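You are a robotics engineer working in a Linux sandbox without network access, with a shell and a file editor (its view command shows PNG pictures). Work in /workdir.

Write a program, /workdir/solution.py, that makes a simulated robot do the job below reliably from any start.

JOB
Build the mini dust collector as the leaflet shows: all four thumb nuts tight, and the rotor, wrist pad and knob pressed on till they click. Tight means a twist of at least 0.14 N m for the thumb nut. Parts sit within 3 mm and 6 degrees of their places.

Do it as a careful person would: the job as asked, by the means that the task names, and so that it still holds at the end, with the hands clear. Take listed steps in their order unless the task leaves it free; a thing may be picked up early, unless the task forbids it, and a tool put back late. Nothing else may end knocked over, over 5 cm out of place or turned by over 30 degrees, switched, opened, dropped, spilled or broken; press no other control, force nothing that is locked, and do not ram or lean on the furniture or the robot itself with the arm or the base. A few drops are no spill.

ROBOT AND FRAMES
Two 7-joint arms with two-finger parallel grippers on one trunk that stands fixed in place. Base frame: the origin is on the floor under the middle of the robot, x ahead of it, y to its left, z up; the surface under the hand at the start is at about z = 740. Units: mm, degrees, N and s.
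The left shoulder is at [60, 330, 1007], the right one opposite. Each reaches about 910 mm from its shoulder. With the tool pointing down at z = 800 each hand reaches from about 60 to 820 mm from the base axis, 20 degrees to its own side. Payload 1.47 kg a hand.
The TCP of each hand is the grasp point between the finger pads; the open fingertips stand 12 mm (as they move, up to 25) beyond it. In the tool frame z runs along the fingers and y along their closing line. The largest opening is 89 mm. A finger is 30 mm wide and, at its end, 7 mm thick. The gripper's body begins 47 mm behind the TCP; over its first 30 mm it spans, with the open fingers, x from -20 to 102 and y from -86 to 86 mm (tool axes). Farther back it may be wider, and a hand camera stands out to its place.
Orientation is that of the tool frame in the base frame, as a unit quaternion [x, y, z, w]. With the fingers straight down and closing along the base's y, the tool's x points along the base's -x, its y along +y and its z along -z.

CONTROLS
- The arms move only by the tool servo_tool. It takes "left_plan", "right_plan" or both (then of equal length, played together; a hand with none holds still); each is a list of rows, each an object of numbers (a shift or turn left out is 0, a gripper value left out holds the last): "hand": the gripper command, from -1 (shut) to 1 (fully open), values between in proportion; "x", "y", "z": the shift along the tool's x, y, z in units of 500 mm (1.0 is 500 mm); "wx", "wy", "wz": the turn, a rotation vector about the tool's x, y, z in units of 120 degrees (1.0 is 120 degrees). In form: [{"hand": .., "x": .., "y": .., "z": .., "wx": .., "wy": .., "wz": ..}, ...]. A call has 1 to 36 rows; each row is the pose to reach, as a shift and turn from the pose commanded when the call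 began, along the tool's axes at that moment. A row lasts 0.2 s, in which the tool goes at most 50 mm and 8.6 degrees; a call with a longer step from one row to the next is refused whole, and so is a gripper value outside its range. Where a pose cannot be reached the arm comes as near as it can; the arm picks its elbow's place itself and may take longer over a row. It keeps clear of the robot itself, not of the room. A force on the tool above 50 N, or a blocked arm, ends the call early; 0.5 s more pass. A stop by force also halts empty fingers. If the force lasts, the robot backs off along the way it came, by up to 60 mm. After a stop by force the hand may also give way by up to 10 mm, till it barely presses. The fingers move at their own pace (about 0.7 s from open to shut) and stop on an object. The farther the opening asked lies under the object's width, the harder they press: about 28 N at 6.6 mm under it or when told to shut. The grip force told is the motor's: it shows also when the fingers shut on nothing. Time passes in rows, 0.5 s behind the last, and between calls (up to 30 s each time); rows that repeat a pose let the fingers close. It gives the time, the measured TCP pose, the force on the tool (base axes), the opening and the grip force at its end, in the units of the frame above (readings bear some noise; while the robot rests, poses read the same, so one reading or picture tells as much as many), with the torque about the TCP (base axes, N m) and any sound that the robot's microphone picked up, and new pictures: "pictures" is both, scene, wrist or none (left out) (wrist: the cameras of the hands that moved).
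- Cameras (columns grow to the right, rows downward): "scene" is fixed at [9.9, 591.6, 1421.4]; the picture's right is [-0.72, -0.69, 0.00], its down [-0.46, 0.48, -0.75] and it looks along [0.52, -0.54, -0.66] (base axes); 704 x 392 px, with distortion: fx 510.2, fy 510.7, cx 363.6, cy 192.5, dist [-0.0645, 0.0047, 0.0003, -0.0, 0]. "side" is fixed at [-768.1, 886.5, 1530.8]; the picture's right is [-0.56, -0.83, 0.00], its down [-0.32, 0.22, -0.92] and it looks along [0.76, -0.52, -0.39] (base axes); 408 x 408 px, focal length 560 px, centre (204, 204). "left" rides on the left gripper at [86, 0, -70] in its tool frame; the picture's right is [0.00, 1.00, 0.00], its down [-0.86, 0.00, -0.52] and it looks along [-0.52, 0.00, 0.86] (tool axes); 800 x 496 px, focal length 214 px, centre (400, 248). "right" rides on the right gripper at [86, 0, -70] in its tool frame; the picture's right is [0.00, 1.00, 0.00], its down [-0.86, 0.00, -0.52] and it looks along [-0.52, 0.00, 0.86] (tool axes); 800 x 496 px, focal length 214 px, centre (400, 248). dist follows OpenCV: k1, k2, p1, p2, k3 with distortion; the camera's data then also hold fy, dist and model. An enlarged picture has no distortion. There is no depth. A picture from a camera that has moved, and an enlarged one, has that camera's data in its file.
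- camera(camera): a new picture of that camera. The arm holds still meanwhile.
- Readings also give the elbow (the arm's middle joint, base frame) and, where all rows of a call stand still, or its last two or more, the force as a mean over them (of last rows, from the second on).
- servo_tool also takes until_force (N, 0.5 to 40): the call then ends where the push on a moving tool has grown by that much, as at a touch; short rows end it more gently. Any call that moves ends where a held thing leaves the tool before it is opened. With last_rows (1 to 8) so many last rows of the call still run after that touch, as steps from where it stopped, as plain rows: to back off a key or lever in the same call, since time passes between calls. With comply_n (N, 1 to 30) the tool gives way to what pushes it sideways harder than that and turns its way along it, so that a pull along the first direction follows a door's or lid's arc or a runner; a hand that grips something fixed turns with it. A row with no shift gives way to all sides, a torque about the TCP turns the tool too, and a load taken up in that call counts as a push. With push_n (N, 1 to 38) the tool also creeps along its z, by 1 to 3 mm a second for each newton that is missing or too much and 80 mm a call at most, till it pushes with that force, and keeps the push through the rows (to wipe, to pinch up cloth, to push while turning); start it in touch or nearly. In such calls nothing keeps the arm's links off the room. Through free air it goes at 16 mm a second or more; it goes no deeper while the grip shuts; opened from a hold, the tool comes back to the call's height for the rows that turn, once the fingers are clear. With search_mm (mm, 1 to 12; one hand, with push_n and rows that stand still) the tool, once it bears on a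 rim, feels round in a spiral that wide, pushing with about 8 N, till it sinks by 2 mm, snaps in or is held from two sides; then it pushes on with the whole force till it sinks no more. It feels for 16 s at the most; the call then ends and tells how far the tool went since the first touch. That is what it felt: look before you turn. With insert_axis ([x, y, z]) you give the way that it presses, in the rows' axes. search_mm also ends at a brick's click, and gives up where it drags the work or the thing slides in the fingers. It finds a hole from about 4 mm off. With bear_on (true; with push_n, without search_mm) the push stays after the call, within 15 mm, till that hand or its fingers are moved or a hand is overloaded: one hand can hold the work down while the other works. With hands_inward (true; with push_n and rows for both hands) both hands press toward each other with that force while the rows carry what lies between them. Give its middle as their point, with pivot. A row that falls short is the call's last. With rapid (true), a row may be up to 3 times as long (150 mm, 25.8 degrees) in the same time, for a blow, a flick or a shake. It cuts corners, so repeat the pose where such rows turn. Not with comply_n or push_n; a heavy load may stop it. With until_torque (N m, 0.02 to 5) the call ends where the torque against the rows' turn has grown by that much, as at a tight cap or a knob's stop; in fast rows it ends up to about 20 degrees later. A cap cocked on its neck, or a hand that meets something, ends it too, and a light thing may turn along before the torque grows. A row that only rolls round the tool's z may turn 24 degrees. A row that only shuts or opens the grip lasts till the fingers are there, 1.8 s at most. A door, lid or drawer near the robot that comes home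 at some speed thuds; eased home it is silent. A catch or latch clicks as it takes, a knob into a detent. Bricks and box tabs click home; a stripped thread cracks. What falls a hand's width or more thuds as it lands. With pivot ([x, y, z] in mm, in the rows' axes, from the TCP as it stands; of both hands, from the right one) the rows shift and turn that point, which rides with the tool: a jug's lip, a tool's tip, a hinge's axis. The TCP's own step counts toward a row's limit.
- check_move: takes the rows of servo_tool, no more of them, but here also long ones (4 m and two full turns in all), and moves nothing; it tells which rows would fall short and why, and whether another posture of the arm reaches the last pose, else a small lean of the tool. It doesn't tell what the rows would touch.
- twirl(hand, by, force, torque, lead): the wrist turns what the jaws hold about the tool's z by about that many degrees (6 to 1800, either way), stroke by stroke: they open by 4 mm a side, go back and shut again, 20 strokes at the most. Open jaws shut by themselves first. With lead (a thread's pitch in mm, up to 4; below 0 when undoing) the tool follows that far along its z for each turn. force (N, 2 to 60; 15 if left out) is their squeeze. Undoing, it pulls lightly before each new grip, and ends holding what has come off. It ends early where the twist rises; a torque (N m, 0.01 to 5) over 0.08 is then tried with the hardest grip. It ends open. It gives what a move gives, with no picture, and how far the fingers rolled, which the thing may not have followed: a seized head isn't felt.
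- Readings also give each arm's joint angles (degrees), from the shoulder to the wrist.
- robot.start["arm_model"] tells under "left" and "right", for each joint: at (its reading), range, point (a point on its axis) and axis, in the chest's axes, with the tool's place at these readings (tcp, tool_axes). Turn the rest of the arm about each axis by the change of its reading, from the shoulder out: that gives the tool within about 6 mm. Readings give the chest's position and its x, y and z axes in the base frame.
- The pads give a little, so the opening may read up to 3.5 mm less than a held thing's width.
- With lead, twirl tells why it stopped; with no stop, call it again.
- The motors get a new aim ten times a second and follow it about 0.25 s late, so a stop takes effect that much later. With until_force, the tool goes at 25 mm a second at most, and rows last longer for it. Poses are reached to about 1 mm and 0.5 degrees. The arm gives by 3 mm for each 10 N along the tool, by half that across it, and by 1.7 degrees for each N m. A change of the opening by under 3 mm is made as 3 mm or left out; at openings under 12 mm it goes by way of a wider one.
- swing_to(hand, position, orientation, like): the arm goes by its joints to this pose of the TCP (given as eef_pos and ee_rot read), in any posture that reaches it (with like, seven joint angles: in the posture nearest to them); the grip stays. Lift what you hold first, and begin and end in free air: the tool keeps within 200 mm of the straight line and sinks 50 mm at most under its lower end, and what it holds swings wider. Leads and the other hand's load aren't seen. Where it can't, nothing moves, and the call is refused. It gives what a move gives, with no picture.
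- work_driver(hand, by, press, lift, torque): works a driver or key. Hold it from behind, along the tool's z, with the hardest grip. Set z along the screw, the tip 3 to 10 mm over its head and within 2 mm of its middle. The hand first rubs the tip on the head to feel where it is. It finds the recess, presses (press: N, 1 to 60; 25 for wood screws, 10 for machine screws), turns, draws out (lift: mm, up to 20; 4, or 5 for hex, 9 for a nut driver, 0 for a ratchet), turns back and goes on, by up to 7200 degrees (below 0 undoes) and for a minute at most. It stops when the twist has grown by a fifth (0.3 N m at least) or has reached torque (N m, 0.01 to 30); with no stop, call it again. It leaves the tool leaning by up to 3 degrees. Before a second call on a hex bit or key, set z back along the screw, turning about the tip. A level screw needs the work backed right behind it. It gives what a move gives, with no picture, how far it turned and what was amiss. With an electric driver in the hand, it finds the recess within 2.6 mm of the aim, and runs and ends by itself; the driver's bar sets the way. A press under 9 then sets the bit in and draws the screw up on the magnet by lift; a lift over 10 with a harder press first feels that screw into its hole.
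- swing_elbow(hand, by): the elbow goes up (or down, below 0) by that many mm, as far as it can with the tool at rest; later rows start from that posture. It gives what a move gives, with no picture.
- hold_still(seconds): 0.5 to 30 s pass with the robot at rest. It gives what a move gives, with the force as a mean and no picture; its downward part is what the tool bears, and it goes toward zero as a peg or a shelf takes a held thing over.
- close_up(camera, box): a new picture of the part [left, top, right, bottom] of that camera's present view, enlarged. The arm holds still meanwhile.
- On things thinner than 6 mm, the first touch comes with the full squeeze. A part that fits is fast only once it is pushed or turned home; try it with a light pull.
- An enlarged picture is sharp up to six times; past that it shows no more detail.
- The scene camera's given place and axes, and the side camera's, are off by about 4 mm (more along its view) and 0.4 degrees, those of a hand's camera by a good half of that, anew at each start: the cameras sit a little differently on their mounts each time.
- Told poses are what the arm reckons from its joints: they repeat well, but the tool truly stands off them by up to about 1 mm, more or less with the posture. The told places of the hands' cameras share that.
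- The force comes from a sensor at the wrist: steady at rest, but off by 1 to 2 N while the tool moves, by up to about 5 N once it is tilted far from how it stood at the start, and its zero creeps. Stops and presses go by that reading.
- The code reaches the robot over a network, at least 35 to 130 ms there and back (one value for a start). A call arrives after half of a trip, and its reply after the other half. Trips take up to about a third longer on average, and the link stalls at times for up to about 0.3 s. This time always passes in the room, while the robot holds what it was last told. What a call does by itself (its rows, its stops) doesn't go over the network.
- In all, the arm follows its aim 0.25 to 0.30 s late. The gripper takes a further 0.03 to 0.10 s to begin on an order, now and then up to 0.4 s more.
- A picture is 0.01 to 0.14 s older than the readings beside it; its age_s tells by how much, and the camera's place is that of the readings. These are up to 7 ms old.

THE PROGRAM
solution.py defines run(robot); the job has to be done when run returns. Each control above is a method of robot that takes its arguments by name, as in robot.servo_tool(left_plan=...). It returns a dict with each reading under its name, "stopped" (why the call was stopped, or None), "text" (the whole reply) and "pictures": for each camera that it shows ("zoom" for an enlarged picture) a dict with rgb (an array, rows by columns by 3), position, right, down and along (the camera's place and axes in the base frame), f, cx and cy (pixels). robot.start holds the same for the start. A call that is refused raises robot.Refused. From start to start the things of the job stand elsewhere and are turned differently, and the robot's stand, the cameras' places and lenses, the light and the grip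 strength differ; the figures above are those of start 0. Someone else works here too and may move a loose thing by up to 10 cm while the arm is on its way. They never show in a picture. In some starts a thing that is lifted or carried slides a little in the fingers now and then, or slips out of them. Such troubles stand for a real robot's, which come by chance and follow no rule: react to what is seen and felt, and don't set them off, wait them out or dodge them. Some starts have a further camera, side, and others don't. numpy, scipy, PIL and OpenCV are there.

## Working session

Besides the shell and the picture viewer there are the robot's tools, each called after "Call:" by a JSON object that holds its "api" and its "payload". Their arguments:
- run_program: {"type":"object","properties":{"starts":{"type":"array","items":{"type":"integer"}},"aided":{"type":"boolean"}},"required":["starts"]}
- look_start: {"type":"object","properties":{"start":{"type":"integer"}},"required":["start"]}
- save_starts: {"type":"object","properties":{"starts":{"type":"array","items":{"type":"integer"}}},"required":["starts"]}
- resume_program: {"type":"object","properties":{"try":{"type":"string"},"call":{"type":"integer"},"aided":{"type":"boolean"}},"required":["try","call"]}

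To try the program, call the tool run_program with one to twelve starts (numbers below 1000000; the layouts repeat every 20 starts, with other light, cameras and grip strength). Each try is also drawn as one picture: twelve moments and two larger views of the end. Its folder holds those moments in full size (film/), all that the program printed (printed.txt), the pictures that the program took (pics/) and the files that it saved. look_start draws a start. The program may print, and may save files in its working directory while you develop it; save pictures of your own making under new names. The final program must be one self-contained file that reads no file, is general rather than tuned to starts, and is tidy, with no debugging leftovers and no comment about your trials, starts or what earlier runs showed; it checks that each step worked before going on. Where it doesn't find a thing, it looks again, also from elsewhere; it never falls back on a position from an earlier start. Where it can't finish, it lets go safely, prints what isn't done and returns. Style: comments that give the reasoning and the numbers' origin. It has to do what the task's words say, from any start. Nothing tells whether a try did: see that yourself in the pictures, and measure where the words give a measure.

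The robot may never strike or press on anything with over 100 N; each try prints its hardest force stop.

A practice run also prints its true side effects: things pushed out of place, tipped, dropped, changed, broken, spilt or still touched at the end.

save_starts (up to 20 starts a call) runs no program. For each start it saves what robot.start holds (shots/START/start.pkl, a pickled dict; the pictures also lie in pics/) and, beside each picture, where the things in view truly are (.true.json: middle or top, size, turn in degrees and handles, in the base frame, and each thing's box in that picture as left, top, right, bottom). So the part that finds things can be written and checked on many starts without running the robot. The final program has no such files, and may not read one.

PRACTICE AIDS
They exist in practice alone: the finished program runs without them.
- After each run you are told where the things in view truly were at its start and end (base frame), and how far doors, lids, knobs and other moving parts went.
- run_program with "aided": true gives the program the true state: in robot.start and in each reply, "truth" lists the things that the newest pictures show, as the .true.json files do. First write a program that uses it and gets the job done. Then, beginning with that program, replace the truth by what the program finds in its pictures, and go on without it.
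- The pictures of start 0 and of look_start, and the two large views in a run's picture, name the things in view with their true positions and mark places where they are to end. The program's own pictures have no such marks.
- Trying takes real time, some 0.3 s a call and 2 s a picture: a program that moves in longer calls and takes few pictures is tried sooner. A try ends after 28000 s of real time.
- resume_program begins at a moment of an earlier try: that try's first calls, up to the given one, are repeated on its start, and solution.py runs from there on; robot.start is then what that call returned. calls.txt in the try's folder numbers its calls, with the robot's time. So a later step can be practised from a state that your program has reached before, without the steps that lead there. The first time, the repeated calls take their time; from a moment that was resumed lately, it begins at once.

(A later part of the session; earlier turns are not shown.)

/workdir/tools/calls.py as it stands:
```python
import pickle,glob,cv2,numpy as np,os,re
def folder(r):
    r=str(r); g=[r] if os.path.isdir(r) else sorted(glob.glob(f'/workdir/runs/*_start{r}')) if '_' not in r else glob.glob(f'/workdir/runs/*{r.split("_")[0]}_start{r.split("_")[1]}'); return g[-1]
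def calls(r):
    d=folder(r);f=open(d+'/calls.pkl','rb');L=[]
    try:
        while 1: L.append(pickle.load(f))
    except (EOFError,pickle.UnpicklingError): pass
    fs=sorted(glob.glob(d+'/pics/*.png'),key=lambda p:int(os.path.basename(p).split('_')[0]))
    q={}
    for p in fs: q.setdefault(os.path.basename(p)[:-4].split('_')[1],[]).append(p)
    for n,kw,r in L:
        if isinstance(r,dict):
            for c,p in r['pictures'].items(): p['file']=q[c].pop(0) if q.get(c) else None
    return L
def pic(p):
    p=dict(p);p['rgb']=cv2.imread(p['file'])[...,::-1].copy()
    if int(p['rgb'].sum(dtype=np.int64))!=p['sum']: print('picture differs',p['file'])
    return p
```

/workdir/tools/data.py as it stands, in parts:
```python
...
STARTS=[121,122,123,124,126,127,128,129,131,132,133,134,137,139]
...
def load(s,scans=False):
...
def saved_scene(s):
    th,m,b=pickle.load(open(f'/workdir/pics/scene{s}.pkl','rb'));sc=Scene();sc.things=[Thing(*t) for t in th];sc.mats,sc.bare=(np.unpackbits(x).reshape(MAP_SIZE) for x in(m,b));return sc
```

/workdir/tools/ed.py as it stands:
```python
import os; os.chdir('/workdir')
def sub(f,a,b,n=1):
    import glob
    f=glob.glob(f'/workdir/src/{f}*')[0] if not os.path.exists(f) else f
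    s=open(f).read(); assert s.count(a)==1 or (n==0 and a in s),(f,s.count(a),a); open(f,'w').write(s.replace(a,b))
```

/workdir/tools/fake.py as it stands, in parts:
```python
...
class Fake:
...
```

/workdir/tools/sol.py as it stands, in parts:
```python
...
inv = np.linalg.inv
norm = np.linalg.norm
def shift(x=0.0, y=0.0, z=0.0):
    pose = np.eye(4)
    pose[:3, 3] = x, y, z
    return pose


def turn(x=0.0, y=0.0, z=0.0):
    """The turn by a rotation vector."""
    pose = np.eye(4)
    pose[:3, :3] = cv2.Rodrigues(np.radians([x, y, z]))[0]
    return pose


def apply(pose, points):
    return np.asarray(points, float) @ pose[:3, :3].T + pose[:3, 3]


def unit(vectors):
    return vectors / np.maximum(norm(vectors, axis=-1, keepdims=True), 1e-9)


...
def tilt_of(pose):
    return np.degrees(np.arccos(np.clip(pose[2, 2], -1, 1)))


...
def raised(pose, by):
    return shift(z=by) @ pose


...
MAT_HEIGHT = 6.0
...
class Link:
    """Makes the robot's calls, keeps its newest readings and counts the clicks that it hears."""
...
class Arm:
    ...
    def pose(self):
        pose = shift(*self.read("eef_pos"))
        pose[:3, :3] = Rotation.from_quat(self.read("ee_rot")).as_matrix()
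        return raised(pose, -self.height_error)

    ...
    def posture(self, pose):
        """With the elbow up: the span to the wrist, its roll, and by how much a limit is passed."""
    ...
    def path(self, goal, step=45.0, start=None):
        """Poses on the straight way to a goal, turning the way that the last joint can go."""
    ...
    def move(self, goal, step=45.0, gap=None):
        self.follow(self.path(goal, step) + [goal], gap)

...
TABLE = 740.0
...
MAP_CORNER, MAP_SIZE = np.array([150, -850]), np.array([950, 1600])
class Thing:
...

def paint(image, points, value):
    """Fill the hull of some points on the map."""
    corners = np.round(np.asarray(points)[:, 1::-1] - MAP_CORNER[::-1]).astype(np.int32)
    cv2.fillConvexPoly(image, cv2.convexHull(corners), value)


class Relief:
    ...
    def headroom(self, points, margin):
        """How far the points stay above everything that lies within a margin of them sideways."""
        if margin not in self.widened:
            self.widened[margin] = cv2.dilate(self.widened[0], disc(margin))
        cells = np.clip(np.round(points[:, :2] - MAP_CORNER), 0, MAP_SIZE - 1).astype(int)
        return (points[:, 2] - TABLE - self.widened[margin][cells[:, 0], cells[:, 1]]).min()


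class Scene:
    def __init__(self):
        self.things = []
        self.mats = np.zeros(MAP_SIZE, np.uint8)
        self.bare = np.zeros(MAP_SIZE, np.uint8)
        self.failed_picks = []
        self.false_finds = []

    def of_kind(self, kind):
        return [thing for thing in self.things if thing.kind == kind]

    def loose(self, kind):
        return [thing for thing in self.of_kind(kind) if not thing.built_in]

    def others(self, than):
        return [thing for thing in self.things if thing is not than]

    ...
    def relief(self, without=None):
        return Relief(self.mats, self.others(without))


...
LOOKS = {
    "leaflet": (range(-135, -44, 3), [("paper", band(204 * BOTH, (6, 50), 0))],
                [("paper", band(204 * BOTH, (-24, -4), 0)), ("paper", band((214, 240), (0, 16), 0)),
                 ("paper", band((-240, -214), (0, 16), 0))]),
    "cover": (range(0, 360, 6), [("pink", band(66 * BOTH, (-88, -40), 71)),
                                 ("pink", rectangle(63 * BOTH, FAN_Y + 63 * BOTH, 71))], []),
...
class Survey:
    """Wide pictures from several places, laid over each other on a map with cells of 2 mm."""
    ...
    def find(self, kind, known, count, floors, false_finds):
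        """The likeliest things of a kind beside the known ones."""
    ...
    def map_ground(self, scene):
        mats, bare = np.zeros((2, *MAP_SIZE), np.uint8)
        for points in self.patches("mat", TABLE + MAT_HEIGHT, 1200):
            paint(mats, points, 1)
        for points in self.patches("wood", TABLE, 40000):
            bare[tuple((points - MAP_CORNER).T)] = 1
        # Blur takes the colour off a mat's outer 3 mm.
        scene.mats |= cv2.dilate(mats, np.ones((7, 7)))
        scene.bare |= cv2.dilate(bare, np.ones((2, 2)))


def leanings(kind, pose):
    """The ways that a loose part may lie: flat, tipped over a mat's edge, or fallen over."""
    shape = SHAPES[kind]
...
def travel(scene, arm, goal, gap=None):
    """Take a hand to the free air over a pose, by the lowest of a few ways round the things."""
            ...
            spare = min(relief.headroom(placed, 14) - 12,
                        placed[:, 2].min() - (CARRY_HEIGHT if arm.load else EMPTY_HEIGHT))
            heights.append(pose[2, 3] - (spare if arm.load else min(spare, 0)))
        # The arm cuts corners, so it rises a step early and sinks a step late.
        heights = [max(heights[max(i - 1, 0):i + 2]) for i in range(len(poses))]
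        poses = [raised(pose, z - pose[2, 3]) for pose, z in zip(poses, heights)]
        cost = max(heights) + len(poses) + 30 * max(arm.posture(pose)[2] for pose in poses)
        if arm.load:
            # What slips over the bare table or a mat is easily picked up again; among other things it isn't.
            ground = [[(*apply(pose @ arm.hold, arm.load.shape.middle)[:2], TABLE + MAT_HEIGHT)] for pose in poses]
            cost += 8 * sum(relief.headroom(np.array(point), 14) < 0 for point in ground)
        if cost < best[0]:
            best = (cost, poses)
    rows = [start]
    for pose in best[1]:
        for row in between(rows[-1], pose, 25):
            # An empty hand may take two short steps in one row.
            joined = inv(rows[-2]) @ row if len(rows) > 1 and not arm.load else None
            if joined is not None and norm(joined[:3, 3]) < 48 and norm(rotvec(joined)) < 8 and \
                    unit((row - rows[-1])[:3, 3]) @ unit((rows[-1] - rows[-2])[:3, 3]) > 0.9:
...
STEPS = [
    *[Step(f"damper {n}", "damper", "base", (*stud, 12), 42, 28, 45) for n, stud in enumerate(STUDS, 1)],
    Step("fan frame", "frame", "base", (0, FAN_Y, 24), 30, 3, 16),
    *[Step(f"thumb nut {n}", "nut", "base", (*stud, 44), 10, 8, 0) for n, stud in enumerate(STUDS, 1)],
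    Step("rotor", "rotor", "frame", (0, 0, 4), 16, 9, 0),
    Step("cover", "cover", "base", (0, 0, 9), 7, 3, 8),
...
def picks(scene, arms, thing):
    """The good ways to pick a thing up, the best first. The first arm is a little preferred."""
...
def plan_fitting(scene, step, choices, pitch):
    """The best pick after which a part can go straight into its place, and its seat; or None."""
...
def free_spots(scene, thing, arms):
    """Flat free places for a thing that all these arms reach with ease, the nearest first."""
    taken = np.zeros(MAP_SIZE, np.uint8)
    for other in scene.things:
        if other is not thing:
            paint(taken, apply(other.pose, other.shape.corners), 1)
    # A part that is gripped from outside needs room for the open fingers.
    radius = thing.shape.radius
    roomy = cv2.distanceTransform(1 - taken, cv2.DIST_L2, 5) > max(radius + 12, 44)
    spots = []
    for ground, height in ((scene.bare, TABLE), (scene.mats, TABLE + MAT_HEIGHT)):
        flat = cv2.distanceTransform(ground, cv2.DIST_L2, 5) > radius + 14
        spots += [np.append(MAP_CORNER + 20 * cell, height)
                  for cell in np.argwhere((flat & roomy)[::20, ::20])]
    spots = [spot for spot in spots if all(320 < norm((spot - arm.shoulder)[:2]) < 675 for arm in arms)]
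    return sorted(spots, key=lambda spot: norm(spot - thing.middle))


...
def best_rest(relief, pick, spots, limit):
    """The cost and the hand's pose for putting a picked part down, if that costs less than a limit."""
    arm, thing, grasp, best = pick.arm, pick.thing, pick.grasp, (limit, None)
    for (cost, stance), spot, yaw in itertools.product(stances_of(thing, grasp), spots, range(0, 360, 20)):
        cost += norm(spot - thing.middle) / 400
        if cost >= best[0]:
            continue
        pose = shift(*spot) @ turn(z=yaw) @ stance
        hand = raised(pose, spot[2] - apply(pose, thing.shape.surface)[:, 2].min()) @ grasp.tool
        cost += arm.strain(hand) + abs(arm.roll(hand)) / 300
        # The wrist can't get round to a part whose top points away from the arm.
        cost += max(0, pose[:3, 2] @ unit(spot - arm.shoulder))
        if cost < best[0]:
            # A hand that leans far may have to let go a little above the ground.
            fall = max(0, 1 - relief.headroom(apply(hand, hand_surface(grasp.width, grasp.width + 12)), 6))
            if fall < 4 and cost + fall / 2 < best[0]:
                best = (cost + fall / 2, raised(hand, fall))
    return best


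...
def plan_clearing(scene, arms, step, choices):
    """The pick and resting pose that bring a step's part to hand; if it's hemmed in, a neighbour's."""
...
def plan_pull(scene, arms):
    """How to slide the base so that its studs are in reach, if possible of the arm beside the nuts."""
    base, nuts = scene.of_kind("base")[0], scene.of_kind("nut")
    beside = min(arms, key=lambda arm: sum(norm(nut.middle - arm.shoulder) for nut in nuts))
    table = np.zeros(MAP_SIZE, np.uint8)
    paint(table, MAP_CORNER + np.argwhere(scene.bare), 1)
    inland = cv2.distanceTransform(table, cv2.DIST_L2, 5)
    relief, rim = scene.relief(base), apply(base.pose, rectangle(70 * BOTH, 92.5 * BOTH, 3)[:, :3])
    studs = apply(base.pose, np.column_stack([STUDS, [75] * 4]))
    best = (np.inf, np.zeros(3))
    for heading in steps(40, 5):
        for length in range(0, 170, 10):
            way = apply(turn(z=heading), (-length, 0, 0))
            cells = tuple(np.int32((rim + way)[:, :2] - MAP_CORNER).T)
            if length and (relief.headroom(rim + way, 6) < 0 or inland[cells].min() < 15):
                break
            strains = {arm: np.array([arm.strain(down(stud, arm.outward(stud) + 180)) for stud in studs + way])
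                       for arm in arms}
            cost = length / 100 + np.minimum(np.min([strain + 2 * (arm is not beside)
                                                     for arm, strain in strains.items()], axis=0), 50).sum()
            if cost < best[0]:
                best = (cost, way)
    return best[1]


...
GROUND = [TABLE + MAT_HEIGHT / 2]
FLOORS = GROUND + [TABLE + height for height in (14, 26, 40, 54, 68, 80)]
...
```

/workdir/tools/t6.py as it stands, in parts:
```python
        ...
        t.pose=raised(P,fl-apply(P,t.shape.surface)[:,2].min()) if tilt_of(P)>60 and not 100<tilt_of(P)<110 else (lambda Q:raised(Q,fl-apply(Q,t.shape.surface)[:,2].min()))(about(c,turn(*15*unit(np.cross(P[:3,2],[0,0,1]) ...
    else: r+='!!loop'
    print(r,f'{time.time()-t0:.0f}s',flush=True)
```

```bash
cd /workdir/tools; cat > /tmp/x.py <<'E'
import sys; sys.path.insert(0,'/workdir/tools')
from data import *
from fake import Fake
s=133
sc=saved_scene(s);sc.things=[Thing(*t) for t in pickle.load(open(f'/workdir/pics/fine{s}.pkl','rb'))];L=Link(Fake(s%20));arms=[Arm(L,h) for h in('left','right')]
b=sc.of_kind('base')[0];b.built_in=True;b.pose=shift(*plan_pull(sc,arms))@b.pose
for st in STEPS[:8]: th=sc.loose(st.kind)[0];th.pose=sc.of_kind(st.host)[0].pose@st.seat;th.built_in=True
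th=sc.loose('nut')[0];th.pose=shift(640,259,751)@turn(x=90)@shift(0,0,-8)
sp=free_spots(sc,th,arms[:1]);print(len(sp),np.array(sp[:30:5]+sp[30:300:30]).T)
for i in range(3):
    ch=picks(sc,arms,th);p,rest=plan_clearing(sc,arms,STEPS[8],[ch]);print(sorted({(c.arm.side[0],c.grasp.pitch) for c in ch}),p.grasp.pitch)
    th.pose=rest@inv(p.grasp.tool);print(th.middle,th.pose[:3,2])
cv2.imwrite('/workdir/pics/a.png',(sc.bare*100+sc.mats*150)[::-2,::-2])
E
python3 /tmp/x.py | sed 's/np.int64//g'
```

```text
138 [[650. 610. 570. 530. 510. 570. 450. 630. 630. 450.]
 [210. 330. 330. 310. 350. 430. 290. 490. 530. -70.]
 [746. 746. 746. 746. 746. 740. 740. 740. 740. 740.]]
[('l', (-120)), ('l', (-105)), ('l', (-90)), ('l', (-75)), ('l', (-60)), ('l', (-45)), ('l', (-30)), ('l', (60)), ('l', (75)), ('l', (90)), ('l', (105)), ('l', (120)), ('l', (135)), ('l', (150)), ('r', (-60)), ('r', (-30)), ('r', (60))] -30
[650.  210.  754.9] [-0.26  0.    0.97]
[('l', (-30)), ('l', (-15)), ('l', (0)), ('l', (15))] 0
[650. 210. 754.] [0. 0. 1.]
[('l', (-15)), ('l', (0)), ('l', (15))] 0
[650. 210. 754.] [0. 0. 1.]
```

```bash
cd /workdir/tools; sed -i "s|    else: r+='!!loop'|    else: r+='!!loop';pickle.dump((s,kind,[(t.kind,t.pose,t.built_in) for t in sc.things]),open('/tmp/loop.pkl','wb'))|" t6.py; timeout 500 python3 t6.py 3 60 | grep -m1 loop | cut -c1-100; cat > /tmp/x.py <<'E'
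import sys; sys.path.insert(0,'/workdir/tools')
from data import *
from fake import Fake
s,kind,T=pickle.load(open('/tmp/loop.pkl','rb'))
sc=saved_scene(s);sc.things=[Thing(*t[:2]) for t in T];L=Link(Fake(s%20));arms=[Arm(L,h) for h in('left','right')]
for t,x in zip(sc.things,T): t.built_in=x[2]
th=sc.loose(kind)[0];print(th.middle,th.pose[:3,2],sc.of_kind('leaflet')[0].pose[:3,3])
sp=free_spots(sc,th,arms[:1]);few=sp[:30:5]+sp[30:300:30];print(len(sp),np.array(few).T)
ch=picks(sc,arms,th);seen=set();R=sc.relief(th)
for c in ch:
    k=(c.arm.side[0],int(c.grasp.pitch),c.grasp.offset)
    if k not in seen and abs(k[1])<91: seen.add(k);print(k,round(c.cost,1),round(best_rest(R,c,few,99)[0],1),end='; ')
E
python3 /tmp/x.py
```

```text
133 pad t90 at [692. 342.] h6 w[-298.  116.]: l6.2p-75o0d5w84(90) > l6.2p-75o0d5w84(90) > l6.2p-75o0
[630. 470. 755.] [-0.94 -0.34  0.  ] [848.98  33.03 744.84]
45 [[630. 590. 650. 630. 690. 550. 690.]
 [470. 470. 510. 530. 490. 470. 530.]
 [740. 740. 740. 740. 740. 740. 740.]]
('l', -75, 0) 6.2 12.2; ('l', -90, 0) 6.4 12.1; ('l', -75, 5) 6.9 12.2; ('l', -75, -5) 6.9 12.2; ('l', -90, 5) 7.1 12.1; ('l', -90, -5) 7.1 12.1; ('l', -75, 9) 7.5 12.2; ('l', -75, -9) 7.5 12.2; ('l', -90, 9) 7.7 12.1; ('l', -90, -9) 7.7 12.1; ('l', -75, 11) 7.7 12.2; ('l', -75, -11) 7.7 12.2; ('l', -90, 11) 8.0 12.1; ('l', -90, -11) 8.0 12.1; ('l', 90, 0) 8.7 12.1; ('l', 90, 9) 10.0 12.1; ('l', 90, -9) 10.0 12.1; Traceback (most recent call last):
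  File "/workdir/tools/t6.py", line 26, in <module>
    print(r,f'{time.time()-t0:.0f}s',flush=True)
    ~~~~~^^^^^^^^^^^^^^^^^^^^^^^^^^^^^^^^^^^^^^^
BrokenPipeError: [Errno 32] Broken pipe
Exception ignored on flushing sys.stdout:
BrokenPipeError: [Errno 32] Broken pipe
```

```bash
cd /workdir; PYTHONPATH=$PYTHONPATH:tools python3 - <<'E'
from ed import *
sub('70','''        # The wrist can't get round to a part whose top points away from the arm.
        cost += max(0, pose[:3, 2] @ unit(spot - arm.shoulder))
''','''        # A lying part is stood up most easily if it points across the arm.
        cost += abs(pose[:2, 2] @ unit((spot - arm.shoulder)[:2])) * (tilt_of(stance) > 60)
''')
E
sh tools/build.sh src/dev_log.py src/dev_trace.py src/dev_drop.py; cd tools; (timeout 550 python3 t6.py 2 100 > /tmp/a.txt 2>&1 & timeout 550 python3 t6.py 3 100 > /tmp/b.txt 2>&1; wait); cat /tmp/a.txt /tmp/b.txt | grep '!!loop\|Error' | cut -c1-200; cat > t2.py <<'E'
from data import *
for s in map(int,sys.argv[1:]) if sys.argv[1:] else STARTS:
    S,T=load(s);t0=time.time();sv=Survey(S);sc=Scene();o=[]
    for k in LOOKS:
        f=sv.find(k,sc.things,4 if k in('nut','damper') else 1,FLOORS if k in('knob','nut','rotor','grille') else GROUND,[]);sc.things+=f
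        o.append(f"{k[:3]}{max([min([norm(x.middle-t['centre']) for x in f]+[999]) for t in T if t['kind']==k]+[0]):.0f}")
    print(s,f'{time.time()-t0:.0f}s',*o)
E
python3 t2.py 121 122 128
```

```text
131 nut t90 at [589.  53.] h0 w[-82.  64.]: l12.5p90o-9d-1w16(90) > l4.3p90o0d6w22(90) > l4.3p90o0d6w22(90) > l4.3p90o0d6w22(90) > l4.3p90o0d6w22(90) > !!loop 12s
131 nut t90 at [577. 101.] h0 w[-131.   54.]: l4.3p90o0d6w22(90) > l4.3p90o0d6w22(90) > l4.3p90o0d6w22(90) > l4.3p90o0d6w22(90) > l4.3p90o0d6w22(90) > !!loop 14s
121 29s lea0 cov1 fra1 fil1 pad1 bas2 gri1 rot1 nut1 dam2 kno1
122 29s lea0 cov1 fra1 fil2 pad1 bas3 gri1 rot1 nut1 dam4 kno1
128 29s lea0 cov1 fra1 fil1 pad2 bas3 gri1 rot2 nut2 dam1 kno1
```

```bash
cd /workdir; PYTHONPATH=$PYTHONPATH:tools python3 - <<'E'
from ed import *
sub('70','''        # A lying part is stood up most easily if it points across the arm.
        cost += abs(pose[:2, 2] @ unit((spot - arm.shoulder)[:2])) * (tilt_of(stance) > 60)
''','''        if tilt_of(stance) > 60:
            # For the next go it had best point across the arm, and not the way it did.
            cost += abs(pose[:2, 2] @ unit((spot - arm.shoulder)[:2])) + 1 + pose[:2, 2] @ thing.pose[:2, 2]
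''')
E
sh tools/build.sh src/dev_log.py src/dev_trace.py src/dev_drop.py; cd tools; (timeout 550 python3 t6.py 2 100 > /tmp/a.txt 2>&1 & timeout 550 python3 t6.py 3 100 > /tmp/b.txt 2>&1; wait); cat /tmp/a.txt /tmp/b.txt | grep '!!loop\|Error' | cut -c1-200; cat > /tmp/x.py <<'E'
import sys; sys.path.insert(0,'/workdir/tools')
from data import *
from fake import Fake
s=131
sc=saved_scene(s);sc.things=[Thing(*t) for t in pickle.load(open(f'/workdir/pics/fine{s}.pkl','rb'))];L=Link(Fake(s%20));arms=[Arm(L,h) for h in('left','right')]
b=sc.of_kind('base')[0];b.built_in=True;b.pose=shift(*plan_pull(sc,arms))@b.pose
for st in STEPS:
    th=sc.loose(st.kind)[0];ch=picks(sc,arms,th);pl=ch and plan_fitting(sc,st,ch,st.pitch)
    if pl:
        p,seat=pl;a=p.arm;travel(sc,a,p.tool,p.opening);a.move(p.tool);a.load,a.hold=th,inv(p.grasp.tool);P=[];f=a.follow;a.follow=lambda ps,g=None:(P.extend(ps),f(ps,g));t0=time.time()
        travel(sc,a,raised(sc.of_kind(st.host)[0].pose@seat,st.mouth)@p.grasp.tool);del a.follow
        W=np.array([apply(inv(b.pose)@q@a.hold,(0,0,0)) for q in P]);print(st.name,len(P),f'{time.time()-t0:.1f}s','nearest fan',norm(W[:,:2]-[0,22],axis=1).min().round(),'z',W[::3,2].round());a.load=None
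    th.pose=sc.of_kind(st.host)[0].pose@st.seat;th.built_in=True
E
python3 /tmp/x.py
```

```text
damper 1 32 0.2s nearest fan 58.0 z [17. 28. 28. 28. 28. 28. 28. 28. 28. 48. 66.]
damper 3 45 0.3s nearest fan 50.0 z [19. 33. 33. 31. 28. 31. 31. 31. 31. 31. 43. 37. 35. 65. 66.]
damper 4 25 0.3s nearest fan 24.0 z [17. 34. 35. 39. 38. 38. 60. 65. 66.]
fan frame 12 0.1s nearest fan 0.0 z [28. 47. 66. 66.]
thumb nut 1 20 0.2s nearest fan 58.0 z [28. 28. 28. 28. 28. 61. 66.]
thumb nut 2 18 0.2s nearest fan 58.0 z [28. 28. 28. 28. 51. 66.]
thumb nut 3 23 0.2s nearest fan 46.0 z [28. 28. 28. 28. 28. 72. 72. 66.]
thumb nut 4 23 0.2s nearest fan 32.0 z [29. 29. 28. 28. 40. 68. 72. 66.]
rotor 31 0.2s nearest fan 0.0 z [28. 28. 28. 28. 28. 28. 28. 28. 72. 72. 72.]
cover 18 0.2s nearest fan 22.0 z [14. 28. 28. 72. 72. 72.]
filter 35 0.3s nearest fan 0.0 z [20. 34. 34. 34. 34. 34. 32. 29. 49. 92. 92. 92.]
grille 25 0.2s nearest fan 0.0 z [19. 33. 33. 32. 31. 90. 92. 92. 92.]
knob 37 0.2s nearest fan 98.0 z [ 19.  28.  28.  28.  45.  88.  88.  28.  28.  28.  88. 101. 101.]
wrist pad 20 0.2s nearest fan 88.0 z [ 28.  28.  28.  28.  92.  99. 108.]
```

```bash
cd /workdir; PYTHONPATH=$PYTHONPATH:tools python3 - <<'E'
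from ed import *
sub('60','''            # What slips over the bare table or a mat is easily picked up again; among other things it isn't.
            ground = [[(*apply(pose @ arm.hold, arm.load.shape.middle)[:2], TABLE + MAT_HEIGHT)] for pose in poses]
            cost += 8 * sum(relief.headroom(np.array(point), 14) < 0 for point in ground)
''','''            # What slips in the open is easily picked up again; not so among things or off the table.
            track = np.array([apply(pose @ arm.hold, arm.load.shape.middle) for pose in poses])
            cost += np.maximum(0, 80 - scene.inland[cells_of(track)]).sum() / 2
            for thing in scene.others(arm.load):
                cost += np.maximum(0, thing.shape.radius - norm((track - thing.middle)[:, :2], axis=1)).sum() / 4
''')
sub('50','''def paint(image''','''def cells_of(points):
    return tuple(np.clip(np.round(points[:, :2] - MAP_CORNER), 0, MAP_SIZE - 1).astype(int).T)


def paint(image''')
sub('50','''        cells = np.clip(np.round(points[:, :2] - MAP_CORNER), 0, MAP_SIZE - 1).astype(int)
        return (points[:, 2] - TABLE - self.widened[margin][cells[:, 0], cells[:, 1]]).min()
''','''        return (points[:, 2] - TABLE - self.widened[margin][cells_of(points)]).min()
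''')
sub('50','''        self.failed_picks = []
''','''        self.inland = np.zeros(MAP_SIZE)
        self.failed_picks = []
''')
sub('50','''class Scene:
''','''class Scene:
    """The things, and maps of the mats, of the bare table and of the distance from its edge."""

''')
sub('55','''        scene.bare |= cv2.dilate(bare, np.ones((2, 2)))
''','''        scene.bare |= cv2.dilate(bare, np.ones((2, 2)))
        if scene.bare.any():
            paint(bare, MAP_CORNER + np.argwhere(scene.bare), 1)
            scene.inland = cv2.distanceTransform(bare, cv2.DIST_L2, 5)
''')
sub('70','''    table = np.zeros(MAP_SIZE, np.uint8)
    paint(table, MAP_CORNER + np.argwhere(scene.bare), 1)
    inland = cv2.distanceTransform(table, cv2.DIST_L2, 5)
''','')
sub('70','''            cells = tuple(np.int32((rim + way)[:, :2] - MAP_CORNER).T)
            if length and (relief.headroom(rim + way, 6) < 0 or inland[cells].min() < 15):''',
'''            if length and (relief.headroom(rim + way, 6) < 0 or scene.inland[cells_of(rim + way)].min() < 15):''')
sub('70','''    roomy = cv2.distanceTransform(1 - taken, cv2.DIST_L2, 5) > max(radius + 12, 44)''',
'''    roomy = np.minimum(cv2.distanceTransform(1 - taken, cv2.DIST_L2, 5), scene.inland - 30) > max(radius + 12, 44)''')
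sub('tools/data.py',"for x in(m,b));return sc","for x in(m,b));t=sc.bare*0;paint(t,MAP_CORNER+np.argwhere(sc.bare),1);sc.inland=cv2.distanceTransform(t,cv2.DIST_L2,5);return sc")
sub('60','for thing in scene.others(arm.load):\n                cost += np.maximum(0, thing.shape.radius - norm((track - thing.middle)[:, :2], axis=1)).sum() / 4',
'for thing in scene.others(arm.load):\n                depth = thing.shape.radius - norm((track - thing.middle)[:, :2], axis=1)\n                cost += np.maximum(0, depth).sum() / (1 if thing.kind == "frame" else 6)')
E
sh tools/build.sh src/dev_log.py src/dev_trace.py src/dev_drop.py; python3 /tmp/x.py; sed -i 's/^s=131/s=139/' /tmp/x.py; python3 /tmp/x.py | cut -c1-50; cd tools; python3 -c "
from data import *
for s in STARTS:
    sc=saved_scene(s);print(s,[int(150+np.argmax(sc.inland[:,850+y]>0)) for y in(-400,0,300)],end=' ')"
```

```text
damper 1 17 0.1s nearest fan 58.0 z [17. 43. 43. 37. 51. 66.]
damper 3 48 0.3s nearest fan 58.0 z [19. 33. 32. 45. 45. 44. 43. 43. 43. 43. 43. 45. 43. 34. 34. 66.]
damper 4 48 0.3s nearest fan 3.0 z [17. 31. 34. 47. 48. 33. 30. 30. 29. 29. 31. 29. 58. 67. 29. 66.]
fan frame 12 0.1s nearest fan 0.0 z [28. 47. 66. 66.]
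thumb nut 1 20 0.2s nearest fan 58.0 z [28. 28. 28. 28. 28. 61. 66.]
thumb nut 2 18 0.1s nearest fan 58.0 z [28. 28. 28. 28. 51. 66.]
thumb nut 3 29 0.2s nearest fan 58.0 z [28. 28. 41. 45. 32. 28. 28. 34. 61. 66.]
thumb nut 4 26 0.2s nearest fan 54.0 z [19. 33. 28. 28. 28. 67. 67. 71. 66.]
rotor 33 0.2s nearest fan 0.0 z [28. 28. 28. 28. 28. 28. 28. 28. 28. 72. 72.]
cover 16 0.2s nearest fan 22.0 z [14. 72. 72. 72. 72. 72.]
filter 35 0.2s nearest fan 0.0 z [20. 34. 34. 34. 34. 34. 32. 29. 49. 92. 92. 92.]
grille 25 0.2s nearest fan 0.0 z [19. 33. 33. 32. 31. 90. 92. 92. 92.]
knob 40 0.2s nearest fan 98.0 z [ 19.  28.  28.  28.  47.  88.  88.  28.  28.  28.  28.  66. 101. 101.]
wrist pad 27 0.2s nearest fan 88.0 z [ 28.  28.  28.  28.  28.  33.  69.  95. 108.]
damper 1 24 0.2s nearest fan 58.0 z [17. 31. 32. 3
damper 4 22 0.2s nearest fan 8.0 z [18. 31. 48. 47
fan frame 14 0.1s nearest fan 0.0 z [29. 36. 51. 6
thumb nut 1 18 0.2s nearest fan 58.0 z [20. 34. 29
thumb nut 2 21 0.2s nearest fan 58.0 z [29. 34. 33
thumb nut 3 29 0.2s nearest fan 58.0 z [29. 29. 46
thumb nut 4 31 0.2s nearest fan 36.0 z [29. 29. 29
rotor 26 0.2s nearest fan 0.0 z [29. 29. 29. 29. 2
cover 18 0.2s nearest fan 22.0 z [14. 50. 72. 72. 
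filter 32 0.2s nearest fan 0.0 z [29. 29. 29. 29. 
grille 27 0.2s nearest fan 0.0 z [29. 29. 29. 29. 
knob 33 0.2s nearest fan 98.0 z [ 19.  29.  29.  2
wrist pad 25 0.2s nearest fan 88.0 z [ 29.  29.  2
121 [260, 256, 254] 122 [408, 409, 410] 123 [359, 357, 356] 124 [309, 308, 307] 126 [408, 409, 409] 127 [309, 306, 305] 128 [362, 362, 362] 129 [360, 361, 362] 131 [258, 255, 253] 132 [359, 359, 358] 133 [408, 407, 406] 134 [311, 309, 309] 137 [452, 452, 452] 139 [259, 256, 255] 
```

```bash
cd /workdir; tail -2 /tmp/mem.txt; sort -k2 -n /tmp/mem.txt | tail -1; free -m; df -h /workdir | tail -1; python3 -m py_compile solution.py && echo ok
```

```text
338
339
970
               total        used        free      shared  buff/cache   available
Mem:            3984         341        3535          13         343        3643
Swap:              0           0           0
/dev/vda        252G  4.2G   78G   6% /
ok
```

Call:
{"api": "run_program", "payload": {"starts": [224,225,226,229,230,231,232,236,238,239], "aided": true}}

```text
start 224: the program crashed; ended at 5 s after 1 calls; force stops 0; side effects: none; picture: runs/016_start224/film.png
truly, at the start (base frame, mm): collector base middle [545.0, -100.0, 767.0], turned -93.0 degrees; rubber damper middle [495.0, 302.0, 749.0], turned -153.0 degrees; rubber damper middle [416.0, 257.0, 752.0], turned -72.0 degrees; rubber damper middle [453.0, 279.0, 752.0], turned -72.0 degrees; rubber damper middle [410.0, 207.0, 752.0], turned -103.0 degrees; fan frame middle [581.0, 76.0, 756.0], turned -92.0 degrees; collector cover middle [481.0, -283.0, 780.0], turned -90.0 degrees; pleated filter middle [411.0, -482.0, 752.0], turned 174.0 degrees; grille middle [635.0, -515.0, 754.0], turned 154.0 degrees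; thumb nut middle [497.0, 263.0, 754.0], turned -86.0 degrees; thumb nut middle [500.0, 215.0, 754.0], turned -86.0 degrees; thumb nut middle [541.0, 266.0, 754.0], turned -86.0 degrees; thumb nut middle [542.0, 187.0, 754.0], turned -91.0 degrees; fan rotor middle [452.0, 81.0, 760.0], turned -92.0 degrees; wrist pad middle [617.0, 246.0, 754.0], turned -86.0 degrees; speed knob middle [580.0, 244.0, 754.0], turned -86.0 degrees
truly, at the end (base frame, mm): collector base middle [545.0, -100.0, 767.0], turned -93.0 degrees; rubber damper middle [495.0, 302.0, 749.0], turned -153.0 degrees; rubber damper middle [416.0, 257.0, 752.0], turned -72.0 degrees; rubber damper middle [453.0, 279.0, 752.0], turned -72.0 degrees; rubber damper middle [410.0, 207.0, 752.0], turned -103.0 degrees; fan frame middle [581.0, 76.0, 756.0], turned -92.0 degrees; collector cover middle [481.0, -283.0, 780.0], turned -90.0 degrees; pleated filter middle [411.0, -482.0, 752.0], turned 174.0 degrees; grille middle [635.0, -515.0, 754.0], turned 154.0 degrees; thumb nut middle [497.0, 263.0, 754.0], turned -86.0 degrees; thumb nut middle [500.0, 215.0, 754.0], turned -86.0 degrees; thumb nut middle [541.0, 266.0, 754.0], turned -86.0 degrees; thumb nut middle [542.0, 187.0, 754.0], turned -91.0 degrees; fan rotor middle [452.0, 81.0, 760.0], turned -92.0 degrees; wrist pad middle [617.0, 246.0, 754.0], turned -86.0 degrees; speed knob middle [580.0, 244.0, 754.0], turned -86.0 degrees

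  File "solution.py", line 644, in play
    stopped = self.link.call("servo_tool", **{self.side + "_plan": rows}, **options)["stopped"]
              ~~~~~~~~~~~~~~^^^^^^^^^^^^^^^^^^^^^^^^^^^^^^^^^^^^^^^^^^^^^^^^^^^^^^^^
  File "solution.py", line 550, in call
    self.readings = getattr(self.robot, control)(**arguments)
                    ~~~~~~~~~~~~~~~~~~~~~~~~~~~~^^^^^^^^^^^^^
  File "solution.py", line 1928, in g
    say(f'#{s._n} {r["time_s"]}s {h[0]}',name if name!='servo_tool' else f'n{len(rows)}'+(f' g{(rows[-1]["hand"]+1)*44.4:.0f}' if 'hand' in rows[-1] else ''),
    ~~~^^^^^^^^^^^^^^^^^^^^^^^^^^^^^^^^^^^^^^^^^^^^^^^^^^^^^^^^^^^^^^^^^^^^^^^^^^^^^^^^^^^^^^^^^^^^^^^^^^^^^^^^^^^^^^^^^^^^^^^^^^^^^^^^^^^^^^^^^^^^^^^^^^^^^^^
        *[f'{k}={v}' for k,v in kw.items() if not k.endswith('_plan') and k!='hand'],'p',r[h+'_eef_pos'],f'y{yaw_of(R):.1f} t{180-tilt_of(R):.1f} q{r[h+"_joint angles"][6]:.0f}','F',r[h+'_contact_force'],'T',r[h+'_ft_torque'],'gap',r[h+'_finger_gap'],r[h+'_grip_force'],*(['STOP',r['stopped'].split('; the commanded')[0].replace('stopped in ','').replace('the force on the tool changed by as much as was asked','touch')] if r['stopped'] else []),*extra)
        ^^^^^^^^^^^^^^^^^^^^^^^^^^^^^^^^^^^^^^^^^^^^^^^^^^^^^^^^^^^^^^^^^^^^^^^^^^^^^^^^^^^^^^^^^^^^^^^^^^^^^^^^^^^^^^^^^^^^^^^^^^^^^^^^^^^^^^^^^^^^^^^^^^^^^^^^^^^^^^^^^^^^^^^^^^^^^^^^^^^^^^^^^^^^^^^^^^^^^^^^^^^^^^^^^^^^^^^^^^^^^^^^^^^^^^^^^^^^^^^^^^^^^^^^^^^^^^^^^^^^^^^^^^^^^^^^^^^^^^^^^^^^^^^^^^^^^^^^^^^^^^^^^^^^^^^^^^^^^^^^^^^^^^^^^^^^^^^^^^^^^^^^^^^^^^^^^^^^^^^^^^^^^^^^^^^^^^^^^^^^^^^^^^^^^^^^^^^^^^^^^^^^^^^^^^^^^^^^^^^^^^^^^^^^^^^^^^^^^^^^^^^^^
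  File "solution.py", line 1904, in say
    print(*a,file=_LOG[0],flush=True)
    ~~~~~^^^^^^^^^^^^^^^^^^^^^^^^^^^^
TypeError: say() got an unexpected keyword argument 'file'

During handling of the above exception, another exception occurred:

Traceback (most recent call last):
  File "solution.py", line 1943, in run
    except Exception: say(traceback.format_exc()); print(traceback.format_exc()[-600:])
                      ~~~^^^^^^^^^^^^^^^^^^^^^^^^
  File "solution.py", line 1904, in say
    print(*a,file=_LOG[0],flush=True)
    ~~~~~^^^^^^^^^^^^^^^^^^^^^^^^^^^^
TypeError: say() got an unexpected keyword argument 'file'

start 225: the program crashed; ended at 5 s after 1 calls; force stops 0; side effects: none; picture: runs/016_start225/film.png
truly, at the start (base frame, mm): collector base middle [542.0, -45.0, 767.0], turned -88.0 degrees; rubber damper middle [457.0, 347.0, 749.0], turned 1.0 degrees; rubber damper middle [444.0, 260.0, 752.0], turned -96.0 degrees; rubber damper middle [544.0, 349.0, 746.0], turned 43.0 degrees; rubber damper middle [377.0, 349.0, 746.0], turned 147.0 degrees; fan frame middle [587.0, 107.0, 756.0], turned 159.0 degrees; collector cover middle [527.0, -220.0, 780.0], turned -88.0 degrees; pleated filter middle [409.0, -456.0, 752.0], turned -33.0 degrees; grille middle [624.0, -456.0, 754.0], turned 153.0 degrees; thumb nut middle [496.0, 309.0, 754.0], turned -90.0 degrees; thumb nut middle [496.0, 261.0, 754.0], turned -90.0 degrees; thumb nut middle [540.0, 309.0, 754.0], turned -90.0 degrees; thumb nut middle [540.0, 261.0, 754.0], turned -90.0 degrees; fan rotor middle [432.0, 122.0, 760.0], turned -88.0 degrees; wrist pad middle [614.0, 285.0, 754.0], turned -90.0 degrees; speed knob middle [577.0, 285.0, 754.0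], turned -90.0 degrees
truly, at the end (base frame, mm): collector base middle [542.0, -45.0, 767.0], turned -88.0 degrees; rubber damper middle [457.0, 347.0, 749.0], turned 1.0 degrees; rubber damper middle [444.0, 260.0, 752.0], turned -96.0 degrees; rubber damper middle [544.0, 349.0, 746.0], turned 43.0 degrees; rubber damper middle [377.0, 349.0, 746.0], turned 147.0 degrees; fan frame middle [587.0, 107.0, 756.0], turned 159.0 degrees; collector cover middle [527.0, -220.0, 780.0], turned -88.0 degrees; pleated filter middle [409.0, -456.0, 752.0], turned -33.0 degrees; grille middle [624.0, -456.0, 754.0], turned 153.0 degrees; thumb nut middle [496.0, 309.0, 754.0], turned -90.0 degrees; thumb nut middle [496.0, 261.0, 754.0], turned -90.0 degrees; thumb nut middle [540.0, 309.0, 754.0], turned -90.0 degrees; thumb nut middle [540.0, 261.0, 754.0], turned -90.0 degrees; fan rotor middle [432.0, 122.0, 760.0], turned -88.0 degrees; wrist pad middle [614.0, 285.0, 754.0], turned -90.0 degrees; speed knob middle [577.0, 285.0, 754.0], turned -90.0 degrees

  File "solution.py", line 644, in play
    stopped = self.link.call("servo_tool", **{self.side + "_plan": rows}, **options)["stopped"]
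              ~~~~~~~~~~~~~~^^^^^^^^^^^^^^^^^^^^^^^^^^^^^^^^^^^^^^^^^^^^^^^^^^^^^^^^
  File "solution.py", line 550, in call
    self.readings = getattr(self.robot, control)(**arguments)
                    ~~~~~~~~~~~~~~~~~~~~~~~~~~~~^^^^^^^^^^^^^
  File "solution.py", line 1928, in g
    say(f'#{s._n} {r["time_s"]}s {h[0]}',name if name!='servo_tool' else f'n{len(rows)}'+(f' g{(rows[-1]["hand"]+1)*44.4:.0f}' if 'hand' in rows[-1] else ''),
    ~~~^^^^^^^^^^^^^^^^^^^^^^^^^^^^^^^^^^^^^^^^^^^^^^^^^^^^^^^^^^^^^^^^^^^^^^^^^^^^^^^^^^^^^^^^^^^^^^^^^^^^^^^^^^^^^^^^^^^^^^^^^^^^^^^^^^^^^^^^^^^^^^^^^^^^^^^
        *[f'{k}={v}' for k,v in kw.items() if not k.endswith('_plan') and k!='hand'],'p',r[h+'_eef_pos'],f'y{yaw_of(R):.1f} t{180-tilt_of(R):.1f} q{r[h+"_joint angles"][6]:.0f}','F',r[h+'_contact_force'],'T',r[h+'_ft_torque'],'gap',r[h+'_finger_gap'],r[h+'_grip_force'],*(['STOP',r['stopped'].split('; the commanded')[0].replace('stopped in ','').replace('the force on the tool changed by as much as was asked','touch')] if r['stopped'] else []),*extra)
        ^^^^^^^^^^^^^^^^^^^^^^^^^^^^^^^^^^^^^^^^^^^^^^^^^^^^^^^^^^^^^^^^^^^^^^^^^^^^^^^^^^^^^^^^^^^^^^^^^^^^^^^^^^^^^^^^^^^^^^^^^^^^^^^^^^^^^^^^^^^^^^^^^^^^^^^^^^^^^^^^^^^^^^^^^^^^^^^^^^^^^^^^^^^^^^^^^^^^^^^^^^^^^^^^^^^^^^^^^^^^^^^^^^^^^^^^^^^^^^^^^^^^^^^^^^^^^^^^^^^^^^^^^^^^^^^^^^^^^^^^^^^^^^^^^^^^^^^^^^^^^^^^^^^^^^^^^^^^^^^^^^^^^^^^^^^^^^^^^^^^^^^^^^^^^^^^^^^^^^^^^^^^^^^^^^^^^^^^^^^^^^^^^^^^^^^^^^^^^^^^^^^^^^^^^^^^^^^^^^^^^^^^^^^^^^^^^^^^^^^^^^^^^
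  File "solution.py", line 1904, in say
    print(*a,file=_LOG[0],flush=True)
    ~~~~~^^^^^^^^^^^^^^^^^^^^^^^^^^^^
TypeError: say() got an unexpected keyword argument 'file'

During handling of the above exception, another exception occurred:

Traceback (most recent call last):
  File "solution.py", line 1943, in run
    except Exception: say(traceback.format_exc()); print(traceback.format_exc()[-600:])
                      ~~~^^^^^^^^^^^^^^^^^^^^^^^^
  File "solution.py", line 1904, in say
    print(*a,file=_LOG[0],flush=True)
    ~~~~~^^^^^^^^^^^^^^^^^^^^^^^^^^^^
TypeError: say() got an unexpected keyword argument 'file'

start 226: the program crashed; ended at 5 s after 1 calls; force stops 0; side effects: none; picture: runs/016_start226/film.png
truly, at the start (base frame, mm): collector base middle [643.0, -139.0, 767.0], turned -94.0 degrees; rubber damper middle [554.0, 234.0, 752.0], turned 89.0 degrees; rubber damper middle [567.0, 124.0, 749.0], turned 86.0 degrees; rubber damper middle [475.0, 248.0, 746.0], turned 149.0 degrees; rubber damper middle [476.0, 146.0, 746.0], turned -152.0 degrees; fan frame middle [677.0, 31.0, 756.0], turned 19.0 degrees; collector cover middle [624.0, -322.0, 780.0], turned -83.0 degrees; pleated filter middle [501.0, -565.0, 752.0], turned -71.0 degrees; grille middle [713.0, -495.0, 754.0], turned 17.0 degrees; thumb nut middle [596.0, 209.0, 754.0], turned -90.0 degrees; thumb nut middle [596.0, 161.0, 754.0], turned -90.0 degrees; thumb nut middle [640.0, 209.0, 754.0], turned -90.0 degrees; thumb nut middle [640.0, 161.0, 754.0], turned -90.0 degrees; fan rotor middle [556.0, 37.0, 760.0], turned -91.0 degrees; wrist pad middle [714.0, 185.0, 754.0], turned -90.0 degrees; speed knob middle [677.0, 185.0, 754.0],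 turned -90.0 degrees
truly, at the end (base frame, mm): collector base middle [643.0, -139.0, 767.0], turned -94.0 degrees; rubber damper middle [554.0, 234.0, 752.0], turned 89.0 degrees; rubber damper middle [567.0, 124.0, 749.0], turned 86.0 degrees; rubber damper middle [475.0, 248.0, 746.0], turned 149.0 degrees; rubber damper middle [476.0, 146.0, 746.0], turned -152.0 degrees; fan frame middle [677.0, 31.0, 756.0], turned 19.0 degrees; collector cover middle [624.0, -322.0, 780.0], turned -83.0 degrees; pleated filter middle [501.0, -565.0, 752.0], turned -71.0 degrees; grille middle [713.0, -495.0, 754.0], turned 17.0 degrees; thumb nut middle [596.0, 209.0, 754.0], turned -90.0 degrees; thumb nut middle [596.0, 161.0, 754.0], turned -90.0 degrees; thumb nut middle [640.0, 209.0, 754.0], turned -90.0 degrees; thumb nut middle [640.0, 161.0, 754.0], turned -90.0 degrees; fan rotor middle [556.0, 37.0, 760.0], turned -91.0 degrees; wrist pad middle [714.0, 185.0, 754.0], turned -90.0 degrees; speed knob middle [677.0, 185.0, 754.0], turned -90.0 degrees

  File "solution.py", line 644, in play
    stopped = self.link.call("servo_tool", **{self.side + "_plan": rows}, **options)["stopped"]
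              ~~~~~~~~~~~~~~^^^^^^^^^^^^^^^^^^^^^^^^^^^^^^^^^^^^^^^^^^^^^^^^^^^^^^^^
  File "solution.py", line 550, in call
    self.readings = getattr(self.robot, control)(**arguments)
                    ~~~~~~~~~~~~~~~~~~~~~~~~~~~~^^^^^^^^^^^^^
  File "solution.py", line 1928, in g
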